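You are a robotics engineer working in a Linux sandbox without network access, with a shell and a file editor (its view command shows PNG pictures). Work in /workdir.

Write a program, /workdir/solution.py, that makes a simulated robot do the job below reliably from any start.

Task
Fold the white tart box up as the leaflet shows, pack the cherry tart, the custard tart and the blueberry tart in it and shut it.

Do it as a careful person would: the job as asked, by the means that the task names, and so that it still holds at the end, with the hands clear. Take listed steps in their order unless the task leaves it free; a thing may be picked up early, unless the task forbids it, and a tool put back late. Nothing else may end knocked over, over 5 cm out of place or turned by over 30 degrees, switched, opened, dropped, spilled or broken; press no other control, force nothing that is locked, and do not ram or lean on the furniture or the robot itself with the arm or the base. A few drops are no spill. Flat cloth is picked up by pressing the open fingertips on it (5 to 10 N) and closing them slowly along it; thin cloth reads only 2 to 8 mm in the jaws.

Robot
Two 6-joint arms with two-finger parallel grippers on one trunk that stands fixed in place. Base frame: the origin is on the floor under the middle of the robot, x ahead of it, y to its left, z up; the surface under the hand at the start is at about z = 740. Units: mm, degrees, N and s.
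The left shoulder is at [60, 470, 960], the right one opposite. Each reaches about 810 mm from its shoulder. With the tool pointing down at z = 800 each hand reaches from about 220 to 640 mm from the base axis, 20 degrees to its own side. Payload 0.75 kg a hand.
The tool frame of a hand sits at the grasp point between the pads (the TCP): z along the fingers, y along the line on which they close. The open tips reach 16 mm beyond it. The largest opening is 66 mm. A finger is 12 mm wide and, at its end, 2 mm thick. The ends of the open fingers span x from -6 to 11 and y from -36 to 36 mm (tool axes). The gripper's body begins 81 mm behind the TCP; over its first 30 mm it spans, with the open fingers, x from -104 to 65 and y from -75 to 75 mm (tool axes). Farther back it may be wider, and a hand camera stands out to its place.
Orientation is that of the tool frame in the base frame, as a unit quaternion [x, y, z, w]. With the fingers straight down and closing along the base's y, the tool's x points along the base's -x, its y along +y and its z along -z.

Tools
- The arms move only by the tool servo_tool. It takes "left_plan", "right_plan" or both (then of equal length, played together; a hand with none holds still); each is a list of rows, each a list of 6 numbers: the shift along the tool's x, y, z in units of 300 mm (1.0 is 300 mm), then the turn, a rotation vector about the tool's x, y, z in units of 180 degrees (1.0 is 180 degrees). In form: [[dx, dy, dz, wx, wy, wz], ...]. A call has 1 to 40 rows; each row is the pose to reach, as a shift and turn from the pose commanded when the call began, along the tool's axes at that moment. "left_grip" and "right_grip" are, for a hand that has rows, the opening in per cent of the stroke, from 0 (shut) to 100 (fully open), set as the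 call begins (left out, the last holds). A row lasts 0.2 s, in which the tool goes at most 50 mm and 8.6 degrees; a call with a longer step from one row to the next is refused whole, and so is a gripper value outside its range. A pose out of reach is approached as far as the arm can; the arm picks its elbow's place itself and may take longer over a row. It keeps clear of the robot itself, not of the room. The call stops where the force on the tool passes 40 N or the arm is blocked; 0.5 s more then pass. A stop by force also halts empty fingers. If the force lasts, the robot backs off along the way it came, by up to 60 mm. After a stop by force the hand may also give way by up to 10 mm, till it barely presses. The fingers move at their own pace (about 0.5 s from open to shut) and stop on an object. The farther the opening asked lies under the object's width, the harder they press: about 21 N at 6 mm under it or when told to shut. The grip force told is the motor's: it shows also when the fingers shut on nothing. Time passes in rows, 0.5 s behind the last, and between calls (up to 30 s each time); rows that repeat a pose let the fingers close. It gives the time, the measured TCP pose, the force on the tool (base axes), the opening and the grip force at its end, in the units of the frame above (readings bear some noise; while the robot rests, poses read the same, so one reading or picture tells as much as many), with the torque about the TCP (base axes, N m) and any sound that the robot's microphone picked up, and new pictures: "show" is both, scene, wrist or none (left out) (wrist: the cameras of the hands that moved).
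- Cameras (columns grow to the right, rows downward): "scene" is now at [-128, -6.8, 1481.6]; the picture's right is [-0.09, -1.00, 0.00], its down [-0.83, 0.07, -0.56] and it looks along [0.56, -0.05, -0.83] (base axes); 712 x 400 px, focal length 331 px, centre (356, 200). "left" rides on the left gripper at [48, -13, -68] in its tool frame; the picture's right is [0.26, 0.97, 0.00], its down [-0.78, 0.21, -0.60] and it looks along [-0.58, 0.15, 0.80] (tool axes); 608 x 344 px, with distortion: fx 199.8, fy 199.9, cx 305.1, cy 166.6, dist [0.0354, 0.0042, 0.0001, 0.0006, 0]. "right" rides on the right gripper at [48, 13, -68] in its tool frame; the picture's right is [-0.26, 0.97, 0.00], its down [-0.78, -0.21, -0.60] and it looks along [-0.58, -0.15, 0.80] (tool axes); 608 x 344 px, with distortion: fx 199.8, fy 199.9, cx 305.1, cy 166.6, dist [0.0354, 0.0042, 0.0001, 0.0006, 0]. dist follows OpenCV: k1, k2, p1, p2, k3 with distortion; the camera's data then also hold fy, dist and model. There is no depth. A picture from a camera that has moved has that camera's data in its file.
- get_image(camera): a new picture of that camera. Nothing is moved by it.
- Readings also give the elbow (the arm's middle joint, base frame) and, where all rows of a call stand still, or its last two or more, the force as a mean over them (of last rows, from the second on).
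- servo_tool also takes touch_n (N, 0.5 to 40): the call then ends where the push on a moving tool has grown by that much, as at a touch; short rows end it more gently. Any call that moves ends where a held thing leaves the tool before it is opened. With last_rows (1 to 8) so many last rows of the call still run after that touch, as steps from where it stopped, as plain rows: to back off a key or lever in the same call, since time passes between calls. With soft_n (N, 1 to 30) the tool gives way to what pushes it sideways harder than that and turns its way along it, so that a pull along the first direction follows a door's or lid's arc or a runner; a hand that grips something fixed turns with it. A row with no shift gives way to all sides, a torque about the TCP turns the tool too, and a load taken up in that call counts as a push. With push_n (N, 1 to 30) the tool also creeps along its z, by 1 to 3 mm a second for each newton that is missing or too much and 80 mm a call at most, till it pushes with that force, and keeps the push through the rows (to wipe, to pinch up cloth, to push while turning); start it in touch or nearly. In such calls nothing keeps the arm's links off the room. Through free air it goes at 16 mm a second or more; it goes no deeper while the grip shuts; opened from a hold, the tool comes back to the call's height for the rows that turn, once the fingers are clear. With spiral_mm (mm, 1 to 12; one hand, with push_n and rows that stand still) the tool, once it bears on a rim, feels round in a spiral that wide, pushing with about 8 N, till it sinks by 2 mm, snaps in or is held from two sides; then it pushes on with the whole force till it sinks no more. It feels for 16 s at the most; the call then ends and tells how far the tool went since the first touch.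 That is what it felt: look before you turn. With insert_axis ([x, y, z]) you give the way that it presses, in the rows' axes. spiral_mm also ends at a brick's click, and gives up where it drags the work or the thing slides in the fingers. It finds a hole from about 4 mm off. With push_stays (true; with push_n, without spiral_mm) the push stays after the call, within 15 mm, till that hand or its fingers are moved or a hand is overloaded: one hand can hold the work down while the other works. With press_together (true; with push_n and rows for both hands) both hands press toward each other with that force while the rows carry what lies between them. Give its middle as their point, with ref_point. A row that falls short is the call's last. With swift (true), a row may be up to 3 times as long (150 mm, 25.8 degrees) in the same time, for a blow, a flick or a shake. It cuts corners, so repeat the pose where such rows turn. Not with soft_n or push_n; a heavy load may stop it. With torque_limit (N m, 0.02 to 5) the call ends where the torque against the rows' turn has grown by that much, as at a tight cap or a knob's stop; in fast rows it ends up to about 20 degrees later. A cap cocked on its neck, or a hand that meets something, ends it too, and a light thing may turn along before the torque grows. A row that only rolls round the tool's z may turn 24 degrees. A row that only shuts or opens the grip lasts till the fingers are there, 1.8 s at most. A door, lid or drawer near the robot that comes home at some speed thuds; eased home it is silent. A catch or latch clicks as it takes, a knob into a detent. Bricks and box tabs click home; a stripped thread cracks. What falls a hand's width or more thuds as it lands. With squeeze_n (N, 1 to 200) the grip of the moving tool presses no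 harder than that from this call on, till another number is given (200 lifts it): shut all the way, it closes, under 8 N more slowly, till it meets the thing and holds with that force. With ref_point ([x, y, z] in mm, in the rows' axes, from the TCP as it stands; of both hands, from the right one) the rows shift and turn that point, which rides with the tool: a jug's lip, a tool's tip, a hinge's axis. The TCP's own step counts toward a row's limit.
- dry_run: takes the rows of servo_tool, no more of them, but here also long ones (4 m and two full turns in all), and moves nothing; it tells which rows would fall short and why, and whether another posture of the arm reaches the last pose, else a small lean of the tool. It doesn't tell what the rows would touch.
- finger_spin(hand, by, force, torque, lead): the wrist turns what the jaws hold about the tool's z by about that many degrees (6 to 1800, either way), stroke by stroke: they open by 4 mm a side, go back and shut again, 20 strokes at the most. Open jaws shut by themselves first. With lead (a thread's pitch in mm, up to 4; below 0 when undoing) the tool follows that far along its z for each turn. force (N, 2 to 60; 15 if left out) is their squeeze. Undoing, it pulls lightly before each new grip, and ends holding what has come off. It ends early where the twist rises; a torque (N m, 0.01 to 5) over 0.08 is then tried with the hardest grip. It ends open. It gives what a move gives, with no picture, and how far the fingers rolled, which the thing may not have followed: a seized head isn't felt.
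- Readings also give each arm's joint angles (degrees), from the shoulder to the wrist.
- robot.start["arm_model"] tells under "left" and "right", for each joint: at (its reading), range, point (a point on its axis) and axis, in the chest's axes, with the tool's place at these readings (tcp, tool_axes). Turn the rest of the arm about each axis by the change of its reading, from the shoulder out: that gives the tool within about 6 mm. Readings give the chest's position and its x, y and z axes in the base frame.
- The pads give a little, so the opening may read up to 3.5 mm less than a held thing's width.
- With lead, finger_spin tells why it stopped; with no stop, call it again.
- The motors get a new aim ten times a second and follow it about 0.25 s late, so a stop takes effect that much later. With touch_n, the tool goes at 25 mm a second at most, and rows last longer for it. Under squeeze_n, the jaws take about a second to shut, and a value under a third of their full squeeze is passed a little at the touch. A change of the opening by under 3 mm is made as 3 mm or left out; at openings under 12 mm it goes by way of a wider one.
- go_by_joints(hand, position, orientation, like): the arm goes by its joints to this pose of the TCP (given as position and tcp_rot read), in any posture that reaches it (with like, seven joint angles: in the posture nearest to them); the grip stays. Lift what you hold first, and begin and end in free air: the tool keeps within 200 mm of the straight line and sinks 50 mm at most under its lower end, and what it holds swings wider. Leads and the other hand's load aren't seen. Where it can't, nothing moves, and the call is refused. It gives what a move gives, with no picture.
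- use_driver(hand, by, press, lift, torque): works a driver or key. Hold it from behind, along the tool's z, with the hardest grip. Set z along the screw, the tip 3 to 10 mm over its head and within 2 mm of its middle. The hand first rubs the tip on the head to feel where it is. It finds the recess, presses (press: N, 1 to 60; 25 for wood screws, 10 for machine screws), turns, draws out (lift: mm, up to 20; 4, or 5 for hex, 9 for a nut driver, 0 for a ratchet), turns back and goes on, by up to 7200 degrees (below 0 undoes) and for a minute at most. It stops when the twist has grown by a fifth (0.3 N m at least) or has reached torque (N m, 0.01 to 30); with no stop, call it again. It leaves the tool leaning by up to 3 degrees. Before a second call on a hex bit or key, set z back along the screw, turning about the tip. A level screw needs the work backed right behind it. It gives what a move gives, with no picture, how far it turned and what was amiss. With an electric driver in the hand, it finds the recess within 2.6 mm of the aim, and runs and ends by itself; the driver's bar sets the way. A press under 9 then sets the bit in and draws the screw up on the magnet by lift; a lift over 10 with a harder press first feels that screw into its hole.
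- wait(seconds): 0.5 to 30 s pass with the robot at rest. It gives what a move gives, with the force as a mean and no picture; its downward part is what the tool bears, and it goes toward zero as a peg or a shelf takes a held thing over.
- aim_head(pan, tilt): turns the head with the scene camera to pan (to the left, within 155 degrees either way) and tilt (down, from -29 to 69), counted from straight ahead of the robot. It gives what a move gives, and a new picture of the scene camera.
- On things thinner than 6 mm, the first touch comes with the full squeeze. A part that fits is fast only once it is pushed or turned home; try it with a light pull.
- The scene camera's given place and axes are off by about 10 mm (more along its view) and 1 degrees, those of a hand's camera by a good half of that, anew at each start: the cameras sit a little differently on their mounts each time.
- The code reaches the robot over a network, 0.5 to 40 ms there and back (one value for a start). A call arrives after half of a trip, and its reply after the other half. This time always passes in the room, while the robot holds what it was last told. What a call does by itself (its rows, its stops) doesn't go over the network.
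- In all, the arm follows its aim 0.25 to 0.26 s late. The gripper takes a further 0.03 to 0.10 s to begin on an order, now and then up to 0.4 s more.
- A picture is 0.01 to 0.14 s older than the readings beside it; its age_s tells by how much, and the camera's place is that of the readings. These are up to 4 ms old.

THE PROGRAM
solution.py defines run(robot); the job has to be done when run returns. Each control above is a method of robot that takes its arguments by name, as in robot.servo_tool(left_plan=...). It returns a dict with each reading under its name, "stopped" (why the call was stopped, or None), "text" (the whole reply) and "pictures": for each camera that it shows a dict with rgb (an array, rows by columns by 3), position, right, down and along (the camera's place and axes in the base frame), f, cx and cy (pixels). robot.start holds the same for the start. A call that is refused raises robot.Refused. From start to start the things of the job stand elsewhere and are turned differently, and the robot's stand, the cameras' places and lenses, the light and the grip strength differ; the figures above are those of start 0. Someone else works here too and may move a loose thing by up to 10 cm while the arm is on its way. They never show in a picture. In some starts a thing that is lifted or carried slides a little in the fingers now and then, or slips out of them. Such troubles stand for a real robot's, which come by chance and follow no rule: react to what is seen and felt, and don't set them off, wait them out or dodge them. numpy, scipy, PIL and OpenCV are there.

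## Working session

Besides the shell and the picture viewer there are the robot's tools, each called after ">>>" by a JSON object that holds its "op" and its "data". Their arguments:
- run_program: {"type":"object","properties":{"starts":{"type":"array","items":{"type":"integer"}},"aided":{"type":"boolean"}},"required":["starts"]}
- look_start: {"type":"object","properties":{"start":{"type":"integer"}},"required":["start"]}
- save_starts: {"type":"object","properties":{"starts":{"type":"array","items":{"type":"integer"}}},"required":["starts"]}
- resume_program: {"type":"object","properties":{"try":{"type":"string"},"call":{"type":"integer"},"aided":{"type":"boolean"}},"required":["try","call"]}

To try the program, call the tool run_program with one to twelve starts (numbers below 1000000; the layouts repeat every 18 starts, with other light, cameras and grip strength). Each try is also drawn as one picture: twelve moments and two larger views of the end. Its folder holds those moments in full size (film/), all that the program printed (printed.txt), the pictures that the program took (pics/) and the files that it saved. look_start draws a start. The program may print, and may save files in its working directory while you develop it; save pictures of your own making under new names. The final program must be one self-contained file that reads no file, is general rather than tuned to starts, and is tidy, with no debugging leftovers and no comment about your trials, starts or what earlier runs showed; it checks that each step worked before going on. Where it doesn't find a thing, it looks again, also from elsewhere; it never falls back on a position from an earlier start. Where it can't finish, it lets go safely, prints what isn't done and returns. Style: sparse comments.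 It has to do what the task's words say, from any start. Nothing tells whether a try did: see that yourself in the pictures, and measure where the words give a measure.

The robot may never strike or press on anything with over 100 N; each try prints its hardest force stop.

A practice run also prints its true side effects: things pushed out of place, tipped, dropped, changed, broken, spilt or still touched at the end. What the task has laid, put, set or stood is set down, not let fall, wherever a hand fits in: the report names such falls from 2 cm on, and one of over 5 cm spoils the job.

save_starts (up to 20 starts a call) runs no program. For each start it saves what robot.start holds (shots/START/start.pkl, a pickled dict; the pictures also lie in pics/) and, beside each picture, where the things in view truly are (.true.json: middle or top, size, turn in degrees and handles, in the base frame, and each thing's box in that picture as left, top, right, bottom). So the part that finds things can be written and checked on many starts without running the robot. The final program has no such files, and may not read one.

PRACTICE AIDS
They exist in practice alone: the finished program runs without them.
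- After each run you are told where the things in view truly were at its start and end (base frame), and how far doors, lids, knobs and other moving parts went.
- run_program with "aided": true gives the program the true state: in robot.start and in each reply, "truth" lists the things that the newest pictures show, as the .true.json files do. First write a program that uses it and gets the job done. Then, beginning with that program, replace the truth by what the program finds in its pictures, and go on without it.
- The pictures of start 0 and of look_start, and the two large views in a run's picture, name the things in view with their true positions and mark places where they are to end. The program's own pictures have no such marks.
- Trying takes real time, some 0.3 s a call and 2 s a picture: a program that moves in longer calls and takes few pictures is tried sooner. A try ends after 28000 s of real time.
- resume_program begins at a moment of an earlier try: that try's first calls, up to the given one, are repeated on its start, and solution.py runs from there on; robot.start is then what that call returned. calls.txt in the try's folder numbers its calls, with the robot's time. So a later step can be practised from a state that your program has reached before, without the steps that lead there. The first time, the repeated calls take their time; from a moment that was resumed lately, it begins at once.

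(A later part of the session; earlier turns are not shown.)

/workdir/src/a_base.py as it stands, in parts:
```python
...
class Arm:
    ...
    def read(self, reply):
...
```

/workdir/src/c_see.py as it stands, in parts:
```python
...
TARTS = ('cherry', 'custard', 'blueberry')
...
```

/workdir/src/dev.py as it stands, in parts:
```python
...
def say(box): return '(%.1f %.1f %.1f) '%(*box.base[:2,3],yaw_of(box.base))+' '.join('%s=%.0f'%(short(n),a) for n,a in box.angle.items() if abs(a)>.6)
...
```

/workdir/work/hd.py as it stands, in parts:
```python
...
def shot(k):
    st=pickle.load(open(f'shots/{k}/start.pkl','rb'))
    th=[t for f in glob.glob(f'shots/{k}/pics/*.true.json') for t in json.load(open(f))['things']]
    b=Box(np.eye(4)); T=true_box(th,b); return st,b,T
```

```bash
cd /workdir && cat old/x1_v1.py src/dev.py src/x1.py src/s.py work/hd.py work/feas.py work/tab.py work/zoom.py work/tr.py
```

```text
class Dev(Job):
    fake=False; all=False
    def truth(s,box,cams=('scene',)):
        th={}
        for c in cams: th.update(true_box(s.robot.get_image(camera=c)['truth'],box))
        return th
    def look(s,tag=None,**nominal):
        if s.fake:
            s.box.angle.update({k.replace('_',' '):v for k,v in nominal.items()})
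            if tag: s.robot.report(tag)
            return
        s.truth(s.box)
        if tag: s.robot.log[-1]['tag']=tag; print('#',len(s.robot.log)-1,tag,say(s.box))
    def peek(s,tag):
        if s.fake: return
        b=Box(s.box.base); b.angle=dict(s.box.angle); s.truth(b); s.robot.log[-1]['tag']=tag
        R=b.base[:3,:3].T; b.angle={n:(a if abs(a-s.box.angle[n])>1.5 else 0) for n,a in b.angle.items()}
        print('   ',len(s.robot.log)-1,tag,say(b),*['%s F%s m%s w%.0f/%.0f'%(h[0],(R@a.force).round(),(R@s.miss(h)).round(),a.width,a.grip_force) for h,a in s.arm.items() if tf(a.pose,TIP)[2]<TABLE+210 and (s.all or not a.press)])
    def begin(s):
        for h,a in s.arm.items():
            if s.fake: a.lag*=0; a.lag_cov*=0; a.give=lambda q,l:np.zeros(6); a.learn=lambda *x:None
            else: a.cal=np.array(CAL8[h])
            s.anchor(h)
        if not s.fake: s.box=Box(np.eye(4)); s.look('begin')
    def drag(s,goal):
        h='left'; spot=[-113,111,CARD]
        opts=[place(rz(a)@ry(0)@DOWN,spot) for a in (50,230,130,310)]
        for k in range(2):
            B=s.box.base; rel=opts[s.choose(h,[[blend(B@r,goal@r,t) for t in (0,.5,1)] for r in opts],50)]; T=B@rel
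            s.hover(h,T,40 if k else 100,grip=50); s.go(h,shift(0,0,6)@T); s.settle(h); s.go(h,T,press=8,rows=3); s.peek('press')
            s.go(h,goal@rel,step=10,turn=3); s.peek('dragged'); s.insist(h); s.peek('insisted')
            s.arm[h].goal=s.arm[h].pose; s.go(h,shift(0,0,4)@s.arm[h].goal,press=0,rows=1); s.rise(h,40); s.look('drag')
    quiet=False
    def trace(s,h,st,tag):
        if s.fake or s.quiet: return
        arm=s.arm[h]; b=Box(s.box.base); b.angle=dict(s.box.angle); s.truth(b); s.robot.log[-1]['tag']=tag; E=st.frame(); E2=b.base@inv(s.box.base)@E; T=inv(E2)@arm.pose
        print('   ',len(s.robot.log)-1,tag,'out',tf(T,fingertip(st.flip,arm.width))[1:],'in',tf(T,st.at(arm.width))[1:],'roll %.1f w%.1f f%.0f'%(st.roll_of(arm.pose),arm.width,s.reply[h+'_finger_force']),'Fz%.0f'%arm.force[2],'dy%.1f'%tf(inv(E),E2[:3,3])[1],'ang %.0f'%b.angle[st.name if st.name!='top' else 'inner'])
    def lift(s,h,name,spots,reach=None,see=None,angle=53,want=20):
        for k in range(4):
            s.lift_edge(h,name,spots,reach or length_of(name),angle,11+k if s.box.angle[see or name]<3 else 7.5); s.look('lift '+name,**{(see or name).replace(' ','_'):32})
            if s.box.angle[see or name]>want: return
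        raise Failed(name)
    def crease(s,h,name,spots,angle,seconds,want):
        s.lift(h,name,spots)
        for k in range(3):
            s.fold_over(h,name,spots,angle,seconds); s.look('fold '+name,**{name.replace(' ','_'):want+4})
            if s.box.angle[name]>=want: return
        raise Failed(name)
    def sides(s):
        s.crease('left','far side',(-65,-45),141,10,80)
        s.slide(flat_pose(425,35,-76))
        if s.fake: s.box.base=flat_pose(425,35,-76)
        s.look('slid')
        s.crease('left','near side',(65,45,25),141,10,80)
    def ears(s,h,end):
        for n in ('far','near'):
            s.fold_ear(h,n+' '+end+' ear',150,4); s.look(n+' '+end+' ear',**{n+'_'+end+'_ear':85})
def run(robot):
    r=Spy(robot); j=Dev(r); r.job=j
    try: j.begin(); script(j)
    except Failed as e: print('FAILED',e)
    finally: r.save()


# ======== development hooks
import pickle, time
np.set_printoptions(precision=1, suppress=True, linewidth=220)
CAL8={'left':[0.92,1.39,-0.8,-3.39,0.55,-0.51, 0,-0.07,-0.03,0.22,0.05,0.32, -2.41,0.33,0.6,-0.31,0.16,0.21],
      'right':[-1.31,1.1,-1.33,2.53,1.46,-1.46, 0,-0.06,0.19,-0.44,0.33,0.22, -3.43,4.5,3.38,0.02,-0.72,-0.36]}
TRUE={'front':'front wall','top':'wall top','inner':'inner wall','back':'back wall','lid':'lid','flap':'lid flap'}
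for n_,t_ in (('near','left'),('far','right')):
    TRUE.update({n_+' side':t_+' side',n_+' wing':t_+' lid wing',n_+' front ear':t_+' front ear',n_+' back ear':t_+' back ear'})
def short(n): return ''.join(w[0] for w in n.split()) if ' ' in n else n[:3]
def true_box(things,box):
    th={t['name']:t for t in things}; src=[];dst=[]
    for n,t in TRUE.items():
        t=th.get('white tart box '+t)
        if t: box.angle[n]=t['now']
    if box.angle['top']>60 and box.angle['front']==0: box.angle['front']=90.
    b0=box.base; box.base=np.eye(4); F=box.frames(); box.base=b0
    for n in ('front','back','near side','far side','top','inner','lid','flap'):
        t=th.get('white tart box '+TRUE[n])
        if t and PANELS[n][0]=='base':
            src.append(tf(F[n],PANELS[n][1][:3,3])[:2]); dst.append(t['pivot'][:2])
    if 'white tart box' in th: src.append([0,0]); dst.append(th['white tart box']['centre'][:2])
    if len(src)>1:
        s=np.array(src,float)@[1,1j]; d=np.array(dst,float)@[1,1j]; a=np.angle(((d-d.mean())*np.conj(s-s.mean())).sum()); c=d.mean()-s.mean()*np.exp(1j*a)
        box.base=flat_pose(c.real,c.imag,deg(a))
    return th
def say(box): return '(%.1f %.1f %.1f) '%(*box.base[:2,3],yaw_of(box.base))+' '.join('%s=%.0f'%(short(n),a) for n,a in box.angle.items() if abs(a)>.6)
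class Spy:
    """wraps the robot: logs all replies"""
    def __init__(s,robot): s.r=robot; s.start=robot.start; s.log=[dict(robot.start)]; s.Refused=robot.Refused; s.job=None
    def __getattr__(s,name):
        def call(**kw):
            r=getattr(s.r,name)(**kw); e=dict(r); e['call']=name; s.log.append(e)
            if s.job: e['cal']={h:a.cal.copy() for h,a in s.job.arm.items()}; e['goal']={h:a.goal for h,a in s.job.arm.items()}
            n=[l[:170] for l in r.get('text','').split('\n') if not l.startswith(('stops so','clock','left_','right_','chest','head','left joints','right joints','scene','left cam','right cam'))]
            if n and name!='get_image' or r.get('stopped') or r.get('sound'): print('  NOTE',len(s.log)-1,*[l.split('; the comm')[0].split('(the read')[0] for l in n])
            return r
        return call
    def save(s): pickle.dump(s.log,open('log.pkl','wb'))

class Dev(Job):
    def sight(s,name):
        n=len(s.calibration.sights); v=super().sight(name); s.robot.log[-1]['tag']='sight'
        if len(s.calibration.sights)==n: print('  sight rejected',name,len(s.robot.log)-1)
        return v
def run(robot):
    r=Spy(robot); j=Dev(r); r.job=j; t=time.time()
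    try: script(j)
    except Failed as e: print('FAILED',e)
    finally: r.save(); print('real',round(time.time()-t))
def script(s):
    for h in SIGN: s.anchor(h)
    for h in SIGN: s.park(h)
    s.find_blank(); print('found',say(s.box))
    for k in range(2):
        s.survey(8); tb=Box(np.eye(4)); true_box(s.robot.log[-1]['truth'],tb); print('survey',say(s.box),'true',say(tb))
        for h in SIGN: print(h,np.round(s.arm[h].cal,2).tolist())
    s.find_tarts(); T={t['name']:t for t in s.robot.log[-1]['truth']}; print({k:c-T[k+' tart']['centre'][:2] for k,c in s.tarts.items()})
import pickle,json,glob,sys,time
for f in ('a_base','b_box','c_see','dev'): exec(compile(open('/workdir/src/%s.py'%f).read(),f,'exec'))
def draw(view,box,crop=None,sc=3,reach=2):
    im=view.lens['rgb'][:,:,::-1].copy(); e=Edges(view,box,reach); off,w=e.nearest(); u=view.project(e.points)
    if crop is None:
        a=np.clip(u.min(0)-15,0,None).astype(int); b=(u.max(0)+15).astype(int); crop=(a[0],a[1],b[0],b[1])
    im=cv2.resize(im[crop[1]:crop[3],crop[0]:crop[2]],None,fx=sc,fy=sc,interpolation=cv2.INTER_CUBIC)
    for p,o,ww,ol in zip(u,off,w,e.outline):
        cv2.circle(im,tuple(np.int32(((p-crop[:2]+.5)*sc-.5)*16)),16,((0,160,0) if ol else (255,0,255)) if ww>0 and abs(o)<1 else (0,0,255),-1,cv2.LINE_AA,4)
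    return im
def sheet(ims,n,name='work/a.png'):
    h=max(i.shape[0] for i in ims); w=max(i.shape[1] for i in ims)
    ims=[cv2.copyMakeBorder(i,0,h-i.shape[0],0,w-i.shape[1],0) for i in ims]; ims+=[ims[0]*0]*(-len(ims)%n)
    cv2.imwrite(name,np.vstack([np.hstack(ims[j:j+n]) for j in range(0,len(ims),n)]))
def shot(k):
    st=pickle.load(open(f'shots/{k}/start.pkl','rb'))
    th=[t for f in glob.glob(f'shots/{k}/pics/*.true.json') for t in json.load(open(f))['things']]
    b=Box(np.eye(4)); T=true_box(th,b); return st,b,T
import sys,pickle,itertools,types
exec(open('src/a_base.py').read()); exec(open('src/b_box.py').read()); exec(open('src/d_job.py').read())
class Q(Job):
    def __init__(s,B):
        s.arm={h:Arm(h) for h in SIGN}; s.box=Box(B); s.touching=(); s.worst=99; s.robot=types.SimpleNamespace(wait=lambda **k:None)
        for h,a in s.arm.items(): a.goal=PARK[h]; a.width=66; a.grip_force=0; a.q=ik(h,a.goal)
    def take(s,r): pass
    def look(s,*a,**k): s.box.angle.update(k)
    def peek(s,*a): pass
    def trace(s,*a): pass
    def settle(s,*a): pass
    def insist(s,*a,**k): pass
    def swing(s,h,T,**k): s.go(h,T,**k)
    def choose(s,h,ch,w):
        r=[]
        for p in ch:
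            r.append(s.ease(h,p,w))
            if r[-1]>=0: break
        return int(np.argmax(r))
    def go(s,h,*path,grip=None,**k):
        a=s.arm[h]
        if grip is not None: a.width=grip
        for T in (path[0],path[len(path)//2],path[-1]):
            q=ik(h,T)
            if q is None: s.worst=-99; raise Failed
            m=min((q-Q_MIN).min(),(Q_MAX-q).min(),q[4]-8)
            s.worst=min(s.worst,m,(block_gap(DECK,tf(T,block_points(hand_blocks(h,a.width))))+0)/3)
        a.goal=T; a.q=q
up={'near side':88,'far side':88}; wing={'near wing':92,'far wing':92,'flap':72}; fr={'near front ear':87,'far front ear':87}
lock={'front':90,'top':81,'inner':98}; be={'near back ear':87,'far back ear':87}
def cr(h,n,sp,ang):
    def f(s):
        s.lift_edge(h,n,sp,length_of(n),53,11); s.box.angle[n]=30; s.fold_over(h,n,sp,ang,0)
    return f
def ear(h,e): return lambda s:[s.fold_ear(h,n+' '+e+' ear',150,0) for n in ('far','near')]
J={'far':({},cr('left','far side',(-65,-45),154)),'near':({'far side':88},cr('left','near side',(65,45,25,0,-25,-50),154)),
 'fw':(up,cr('left','far wing',(0,30),154)),'nw':(up,cr('left','near wing',(-30,0),154)),'flap':({**up,**wing,'flap':0},cr('left','flap',(0,30,-30),135)),
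 'inR':(up,lambda s:s.lift_edge('right','top',(0,),57.7,40,11)),'inL':(up,lambda s:s.lift_edge('left','top',(0,),57.7,40,11)),
 'holdL':({**up,**wing},lambda s:s.hold('left',-50,30)),'fear':({**up,**wing},ear('right','front')),'lock':({**up,**wing,**fr},lambda s:s.lock_front()),
 'holdR':({**up,**wing,**fr,**lock},lambda s:s.hold('right',86,30,55,50)),'bear':({**up,**wing,**fr,**lock},ear('left','back')),
 'holdR2':({**up,**wing,**fr,**lock},lambda s:s.hold('right',30,15)),'lid':({**up,**wing,**fr,**lock,**be},lambda s:(s.lift_lid(55),s.box.angle.update(back=18),s.raise_back())),
 'tart':({**up,**wing,**fr,**lock,**be,'back':41},lambda s:[s.put_tart(np.array([520,-250.]),p) for p in ((-38,-26),(32,-26),(0,28))]),
 'shut':({**up,**wing,**fr,**lock,**be,'back':41},lambda s:s.shut())}
def ev(p):
    out={}
    for n,(ang,f) in J.items():
        s=Q(flat_pose(*p)); s.box.angle.update(ang)
        try: f(s)
        except Failed: s.worst=-99
        out[n]=s.worst
    return out
if __name__=='__main__':
    import multiprocessing as mp
    P=list(itertools.product(range(380,481,20),range(-50,176,25),range(-90,-39,10)))
    R=dict(zip(P,mp.Pool(2).map(ev,P))); pickle.dump(R,open('work/feas.pkl','wb'))
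import pickle,json,glob,sys
exec(open('src/a_base.py').read()); exec(open('src/b_box.py').read()); exec(open('work/vis1.py').read())
S=.5; xs=np.arange(900,100,-1/S); ys=np.arange(700,-500,-1/S)
G=np.stack([*np.meshgrid(xs,ys,indexing='ij'),np.full((len(xs),len(ys)),740.)],-1)
px=lambda p:(int((700-p[1])*S),int((900-p[0])*S))
ims=[]
for k in map(int,sys.argv[1:]):
    st=pickle.load(open(f'shots/{k}/start.pkl','rb')); p=st['pictures']['scene']
    u=proj(p,campose(p),G).astype(np.float32)
    im=cv2.remap(p['rgb'][:,:,::-1],u[...,0],u[...,1],cv2.INTER_LINEAR)
    for x in range(100,901,100): cv2.line(im,px((x,700)),px((x,-500)),(255,255,255),1); cv2.putText(im,str(x),px((x,700)),0,.35,(0,0,255))
    for y in range(-500,701,100): cv2.line(im,px((900,y)),px((100,y)),(255,255,255),1); cv2.putText(im,str(y),px((880,y)),0,.35,(0,0,255))
    for B,c in ((flat_pose(425,35,-76),(0,255,255)),(flat_pose(395,-25,-76),(0,255,0))):
        o=tf(B,np.c_[outline(),np.zeros(len(outline()))]); cv2.polylines(im,[np.array([px(q) for q in o])],True,c,1)
    cv2.putText(im,str(k),(30,50),0,1,(0,0,255),2); ims.append(im)
ims+=[ims[0]*0]*(-len(ims)%2)
cv2.imwrite('work/a.png',np.vstack([np.hstack(ims[j:j+2]) for j in range(0,len(ims),2)]))
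import sys,pickle,cv2,numpy as np,glob
d=sorted(glob.glob('runs/*'))[-1] if sys.argv[1]=='-' else glob.glob('runs/%s*'%sys.argv[1])[0]
L=pickle.load(open(d+'/log.pkl','rb')); c=sys.argv[2]; x0,y0,x1,y1=map(int,sys.argv[3].split(',')); sc=float(sys.argv[4])
idx=[int(i) for i in sys.argv[5].split(',')] if len(sys.argv)>5 else [i for i,r in enumerate(L) if 'tag' in r and c in r.get('pictures',{})]
ims=[cv2.resize(L[i]['pictures'][c]['rgb'][y0:y1,x0:x1,::-1],None,fx=sc,fy=sc,interpolation=cv2.INTER_CUBIC if sc>1 else cv2.INTER_AREA) for i in idx]
for i,im in zip(idx,ims): cv2.putText(im,'%d %s'%(i,L[i].get('tag','')),(4,14),0,.5,(0,0,255),1)
n=max(1,int(1300/ims[0].shape[1])); ims+=[ims[0]*0]*(-len(ims)%n)
cv2.imwrite('work/a.png',np.vstack([np.hstack(ims[j:j+n]) for j in range(0,len(ims),n)]))
# trace: python3 work/tr.py run hand i0 i1 [x y yaw] [crease]
import sys,glob,pickle
exec(open('src/a_base.py').read()); exec(open('src/b_box.py').read()); exec(open('src/dev.py').read())
d=sorted(glob.glob('runs/*'))[-1] if sys.argv[1]=='-' else glob.glob('runs/%s*'%sys.argv[1])[0]
L=pickle.load(open(d+'/log.pkl','rb')); h=sys.argv[2]; i0,i1=int(sys.argv[3]),int(sys.argv[4]); cr=sys.argv[5].replace('_',' ') if len(sys.argv)>5 else None
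box=Box(np.eye(4)); a=Arm(h)
for i,r in enumerate(L[:i1+1]):
    if r.get('truth') and r.get('call','get_image')=='get_image': true_box(r['truth'],box)
    if i<i0 or h+'_position' not in r or r['call']=='get_image': continue
    a.cal=r['cal'][h]; a.read(r); E=box.base if cr is None else box.crease(cr)@shift(0,0,-1.5); T=inv(E)@a.pose; w=a.width
    print(i,r['call'][:5],tf(T,TIP+[0,w/2,0]),tf(T,TIP-[0,w/2,0]),'z',T[:3,2]*100,'F',(E[:3,:3].T@a.force).round(),'w',w,r[h+'_finger_force'],'q',a.q.round())
```

```bash
cd /workdir && ls runs | tail -20; ls runs/*057* runs/*057*/* | head -60; ls start0 start0/pics
```

```text
043_start8
044_start8
045_start8
046_start8
047_start8
048_start8
049_start8
050_start8
051_start8
052_start8
053_start8
054_start8
055_start8
056_start8
057_start8
058_start8
059_start11
059_start16
059_start3
059_start8
runs/057_start8/calls.txt
runs/057_start8/film.png
runs/057_start8/log.pkl
runs/057_start8/printed.txt
runs/057_start8/solution.py

runs/057_start8:
calls.txt
film
film.png
log.pkl
pics
printed.txt
solution.py

runs/057_start8/film:
00_926s.png
01_960s.png
02_964s.png
03_977s.png
04_982s.png
05_986s.png
06_991s.png
07_998s.png
08_1000s.png
09_1005s.png
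10_1015s.png
11_1020s.png

runs/057_start8/pics:
723_scene.json
723_scene.png
726_scene.json
726_scene.png
727_scene.json
727_scene.png
730_scene.json
730_scene.png
737_scene.json
737_scene.png
739_scene.json
739_scene.png
741_scene.json
741_scene.png
744_scene.json
744_scene.png
746_scene.json
746_scene.png
748_scene.json
748_scene.png
752_scene.json
752_scene.png
754_scene.json
754_scene.png
756_scene.json
756_scene.png
761_scene.json
761_scene.png
762_scene.json
762_scene.png
start0:
pics

start0/pics:
000_left.json
000_left.png
000_right.json
000_right.png
000_scene.json
000_scene.png
```

View /workdir/runs/057_start8/film.png

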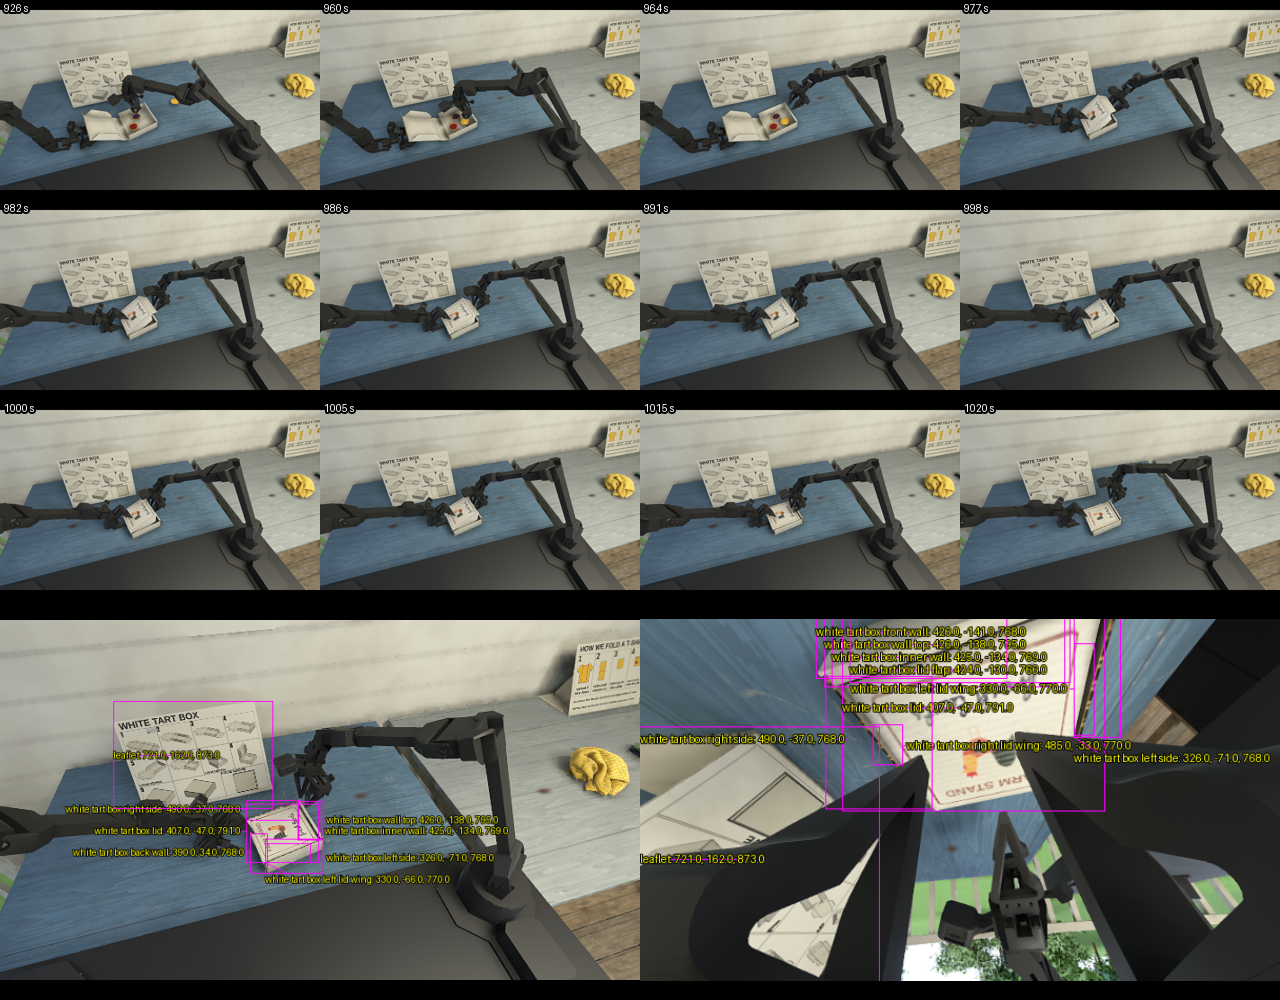

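```bash
cd /workdir && cat runs/057_start8/printed.txt | head -60; tail -45 runs/057_start8/solution.py; python3 work/tab.py 0 1 2 3 4 5 && cp work/a.png work/b.png
```

```text
# 3 begin (393.9 -24.0 -75.3) fro=90 top=82 inn=98 bac=41 fla=59 ns=89 nw=93 nbe=86 fs=90 fw=90 fbe=87
# 7 over (393.9 -24.0 -75.3) fro=90 top=82 inn=98 bac=40 fla=59 ns=89 nw=93 nbe=86 fs=90 fw=90 fbe=87
# 14 upright (393.9 -24.0 -75.3) fro=90 top=82 inn=98 bac=86 lid=3 fla=59 ns=89 nw=93 nbe=89 fs=90 fw=90 fbe=89
# 16 lid (393.9 -24.0 -75.3) fro=90 top=82 inn=98 bac=90 lid=58 fla=59 ns=89 nw=93 nbe=90 fs=90 fw=90 fbe=90
# 18 lid (393.9 -24.0 -75.3) fro=90 top=82 inn=98 bac=90 lid=62 fla=59 ns=89 nw=93 nbe=90 fs=90 fw=90 fbe=90
# 21 lid (394.0 -24.5 -75.1) fro=90 top=82 inn=98 bac=90 lid=62 fla=59 ns=89 nw=93 nbe=90 fs=90 fw=90 fbe=90
# 23 lid (394.0 -29.8 -75.1) fro=90 top=82 inn=98 bac=90 lid=66 fla=59 ns=89 nw=93 nbe=90 fs=90 fw=90 fbe=90
# 25 lid (394.7 -34.3 -75.2) fro=90 top=82 inn=98 bac=90 lid=72 fla=59 ns=89 nw=93 nbe=90 fs=90 fw=90 fbe=90
    29 x95 (395.0 -34.3 -75.1) fla=68 l F[-2. -1.  3.] m[-1.  1. -3.] w66/0 r F[ 0.  3. -0.] m[ 4.  3. -1.] w39/0
    31 x84 (395.0 -34.8 -75.1) lid=68 fla=83 l F[-4.  0.  3.] m[-0.  1. -2.] w66/1 r F[ 2.  1. -2.] m[ 5.  3. -0.] w40/0
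    33 x75 (394.9 -35.0 -75.3) lid=68 l F[-2. -1.  3.] m[-0.  1. -1.] w66/1 r F[ 1.  2. -1.] m[ 4.  2. -0.] w39/0
    38 insisted (393.8 -35.9 -76.3) lid=67 l F[-1.  0.  2.] m[-0.  1. -1.] w66/0 r F[ 2.  0. -1.] m[ 3. -0. -0.] w40/0
# 39 lid (393.8 -35.9 -76.3) fro=90 top=82 inn=98 bac=90 lid=67 fla=59 ns=89 nw=93 nbe=90 fs=90 fw=90 fbe=90
# 41 lid (397.3 -43.9 -76.2) fro=90 top=82 inn=98 bac=89 lid=70 fla=59 ns=89 nw=93 nbe=90 fs=90 fw=90 fbe=90
# 43 lid (403.7 -50.6 -76.6) fro=90 top=82 inn=98 bac=90 lid=71 fla=59 ns=89 nw=93 nbe=90 fs=90 fw=90 fbe=90
# 45 lid (410.4 -57.2 -77.3) fro=90 top=82 inn=98 bac=90 lid=72 fla=59 ns=89 nw=93 nbe=90 fs=90 fw=90 fbe=90
# 48 away (414.1 -63.6 -78.7) fro=90 top=82 inn=97 bac=88 lid=93 fla=59 ns=89 nw=93 nbe=90 fs=90 fw=90 fbe=90
    51 pressed (414.1 -63.6 -78.7)  l F[1. 1. 3.] m[2. 4. 9.] w66/2 r F[0. 0. 2.] m[ 1. -4. -5.] w40/0
# 55 shut (408.0 -54.0 -78.3) fro=90 top=82 inn=97 bac=88 lid=94 fla=59 ns=90 nw=93 nbe=90 fs=90 fw=90 fbe=90
            else: a.cal=np.array(CAL8[h])
            s.anchor(h)
        if not s.fake: s.box=Box(np.eye(4)); s.look('begin')
    def drag(s,goal):
        h='left'; spot=[-113,111,CARD]
        opts=[place(rz(a)@ry(0)@DOWN,spot) for a in (50,230,130,310)]
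        for k in range(2):
            B=s.box.base; rel=opts[s.choose(h,[[blend(B@r,goal@r,t) for t in (0,.5,1)] for r in opts],50)]; T=B@rel
            s.hover(h,T,40 if k else 100,grip=50); s.go(h,shift(0,0,6)@T); s.settle(h); s.go(h,T,press=8,rows=3); s.peek('press')
            s.go(h,goal@rel,step=10,turn=3); s.peek('dragged'); s.insist(h); s.peek('insisted')
            s.arm[h].goal=s.arm[h].pose; s.go(h,shift(0,0,4)@s.arm[h].goal,press=0,rows=1); s.rise(h,40); s.look('drag')
    quiet=False
    def trace(s,h,st,tag):
        if s.fake or s.quiet: return
        arm=s.arm[h]; b=Box(s.box.base); b.angle=dict(s.box.angle); s.truth(b); s.robot.log[-1]['tag']=tag; E=st.frame(); E2=b.base@inv(s.box.base)@E; T=inv(E2)@arm.pose
        print('   ',len(s.robot.log)-1,tag,'out',tf(T,fingertip(st.flip,arm.width))[1:],'in',tf(T,st.at(arm.width))[1:],'roll %.1f w%.1f f%.0f'%(st.roll_of(arm.pose),arm.width,s.reply[h+'_finger_force']),'Fz%.0f'%arm.force[2],'dy%.1f'%tf(inv(E),E2[:3,3])[1],'ang %.0f'%b.angle[st.name if st.name!='top' else 'inner'])
    def lift(s,h,name,spots,reach=None,see=None,angle=53,want=20):
        for k in range(4):
            s.lift_edge(h,name,spots,reach or length_of(name),angle,11+k if s.box.angle[see or name]<3 else 7.5); s.look('lift '+name,**{(see or name).replace(' ','_'):32})
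            if s.box.angle[see or name]>want: return
        raise Failed(name)
    def crease(s,h,name,spots,angle,seconds,want):
        s.lift(h,name,spots)
        for k in range(3):
            s.fold_over(h,name,spots,angle,seconds); s.look('fold '+name,**{name.replace(' ','_'):want+4})
            if s.box.angle[name]>=want: return
        raise Failed(name)
    def sides(s):
        s.crease('left','far side',(-65,-45),141,10,80)
        s.slide(flat_pose(425,35,-76))
        if s.fake: s.box.base=flat_pose(425,35,-76)
        s.look('slid')
        s.crease('left','near side',(65,45,25),141,10,80)
    def ears(s,h,end):
        for n in ('far','near'):
            s.fold_ear(h,n+' '+end+' ear',150,4); s.look(n+' '+end+' ear',**{n+'_'+end+'_ear':85})
def run(robot):
    r=Spy(robot); j=Dev(r); r.job=j
    try: j.begin(); script(j)
    except Failed as e: print('FAILED',e)
    finally: r.save()
def script(s):
    if s.fake: s.box.base=flat_pose(396,-23,-76); s.box.angle.update({'near side':90,'far side':90,'near wing':93,'far wing':95,'flap':60,'inner':98,'top':81,'front':90,'near front ear':90,'far front ear':90,'near back ear':87,'far back ear':87,'back':43})
    s.all=True; s.look()
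    s.shut(); s.look('shut')
```

View /workdir/work/b.png

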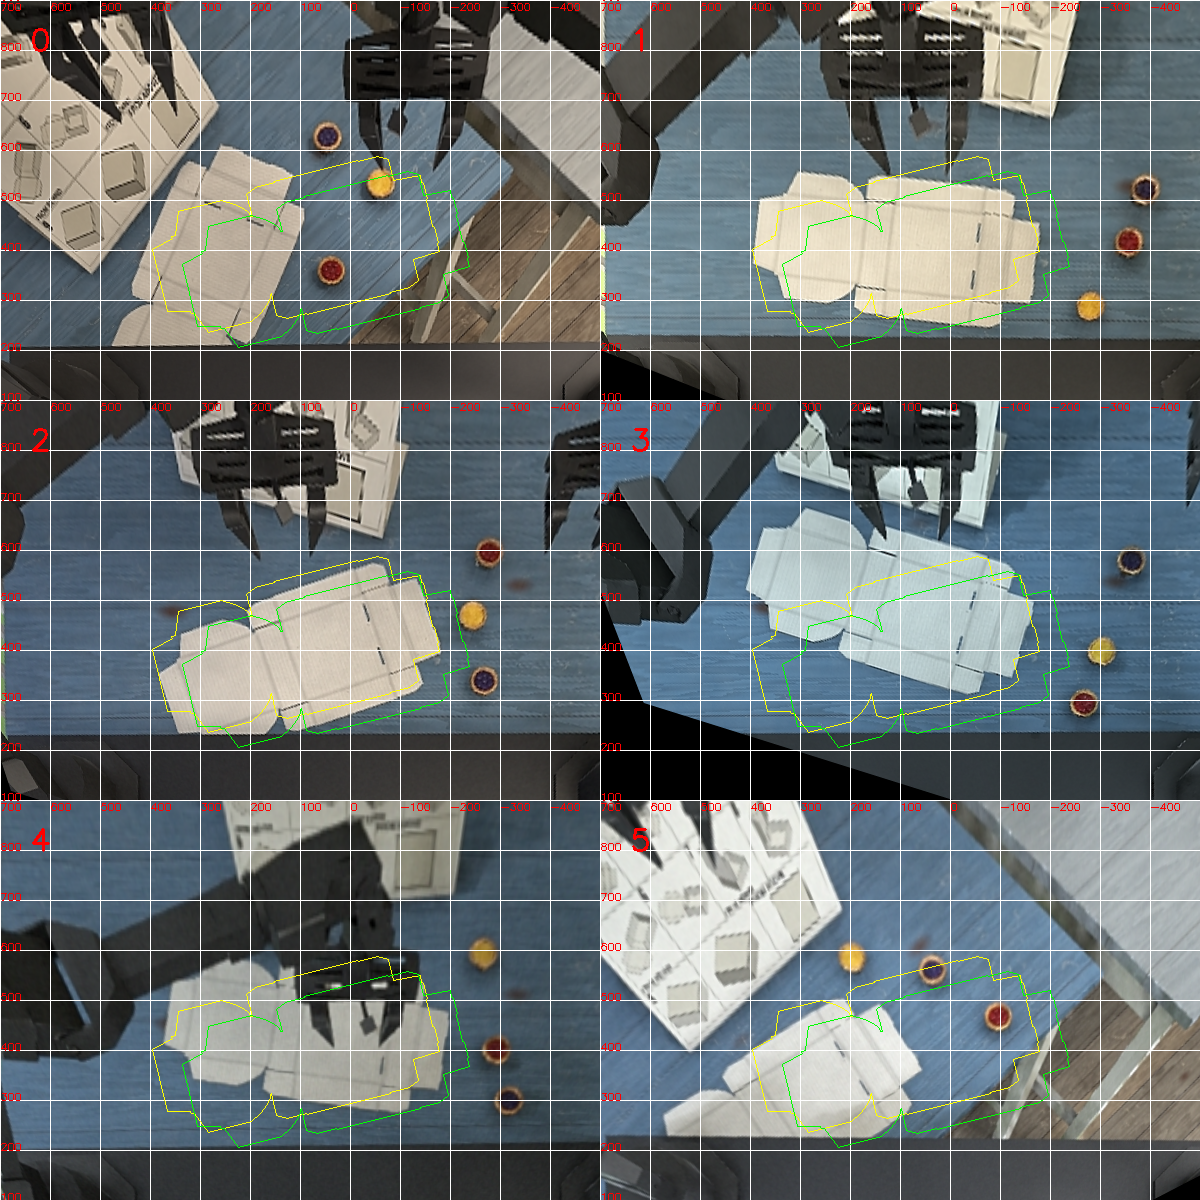

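```bash
cd /workdir && cat > work/lay.py <<'E'
exec(open('work/hd.py').read())
for k in range(18):
    st,b,T=shot(k)
    print(k,say(b),'|',*['%s(%.0f,%.0f)'%(n[:2],*T[n+' tart']['centre'][:2]) for n in TARTS if n+' tart' in T],'| leaf',np.round(T['leaflet']['centre'][:2]) if 'leaflet' in T else None, [n for n in T if 'tart' not in n and n!='leaflet'])
E
OMP_NUM_THREADS=1 python3 work/lay.py; cat runs/059_start16/printed.txt
```

```text
0 (405.2 266.2 -23.5)  | ch(355,37) cu(522,-59) bl(615,45) | leaf None []
1 (387.6 39.2 -96.1)  | ch(397,-339) cu(274,-266) bl(498,-368) | leaf None []
2 (394.8 26.8 -71.7)  | ch(568,-279) cu(444,-247) bl(316,-269) | leaf None []
3 (462.0 33.8 -107.0)  | ch(267,-274) cu(369,-310) bl(545,-369) | leaf None []
4 (436.8 4.8 -98.6)  | ch(396,-294) cu(588,-271) bl(295,-316) | leaf None []
5 (315.6 258.8 -56.9)  | ch(455,-103) cu(569,186) bl(546,27) | leaf [605. 429.] []
6 (398.2 47.2 -78.0)  | ch(324,-234) cu(427,-218) bl(676,-257) | leaf None []
7 (409.0 273.3 -45.7)  | ch(339,-10) cu(513,-42) bl(605,80) | leaf [591. 480.] []
8 (396.6 4.6 -93.7)  | ch(278,-252) cu(487,-296) bl(589,-265) | leaf None []
9 (331.0 216.0 -37.9)  | ch(510,-100) cu(456,-14) bl(616,189) | leaf [509. 516.] []
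10 (427.0 34.0 -89.3)  | ch(333,-248) cu(454,-297) bl(640,-253) | leaf None []
11 (301.8 188.0 -25.8)  | ch(466,-59) cu(563,-215) bl(591,178) | leaf [630. 384.] []
12 (417.2 -7.8 -93.0)  | ch(585,-252) cu(325,-323) bl(498,-298) | leaf None []
13 (418.0 59.8 -64.7)  | ch(378,-217) cu(378,-317) bl(603,-280) | leaf None []
14 (446.0 52.8 -118.8)  | ch(426,-257) cu(523,-220) bl(655,-172) | leaf None []
15 (418.6 229.2 -46.3)  | ch(678,-130) cu(539,-129) bl(334,-10) | leaf None []
16 (363.2 349.8 -20.1)  | ch(478,130) cu(562,-8) bl(368,55) | leaf [573. 525.] []
17 (316.4 114.0 -61.4)  | ch(585,-11) cu(464,-116) bl(536,144) | leaf None []
found (358.3 350.4 -20.4) 
  NOTE 24 left hand out of reach, approached as far as the arm can: row 30 (row 30: the arm would meet the robot's body; short by 6.0 mm and 5.0 degrees)
FAILED the left hand was stopped (out of reach)
real 59
```

```bash
cd /workdir && OMP_NUM_THREADS=1 python3 work/tab.py 7 9 11 15 16 17
```

```text
(no output)
```

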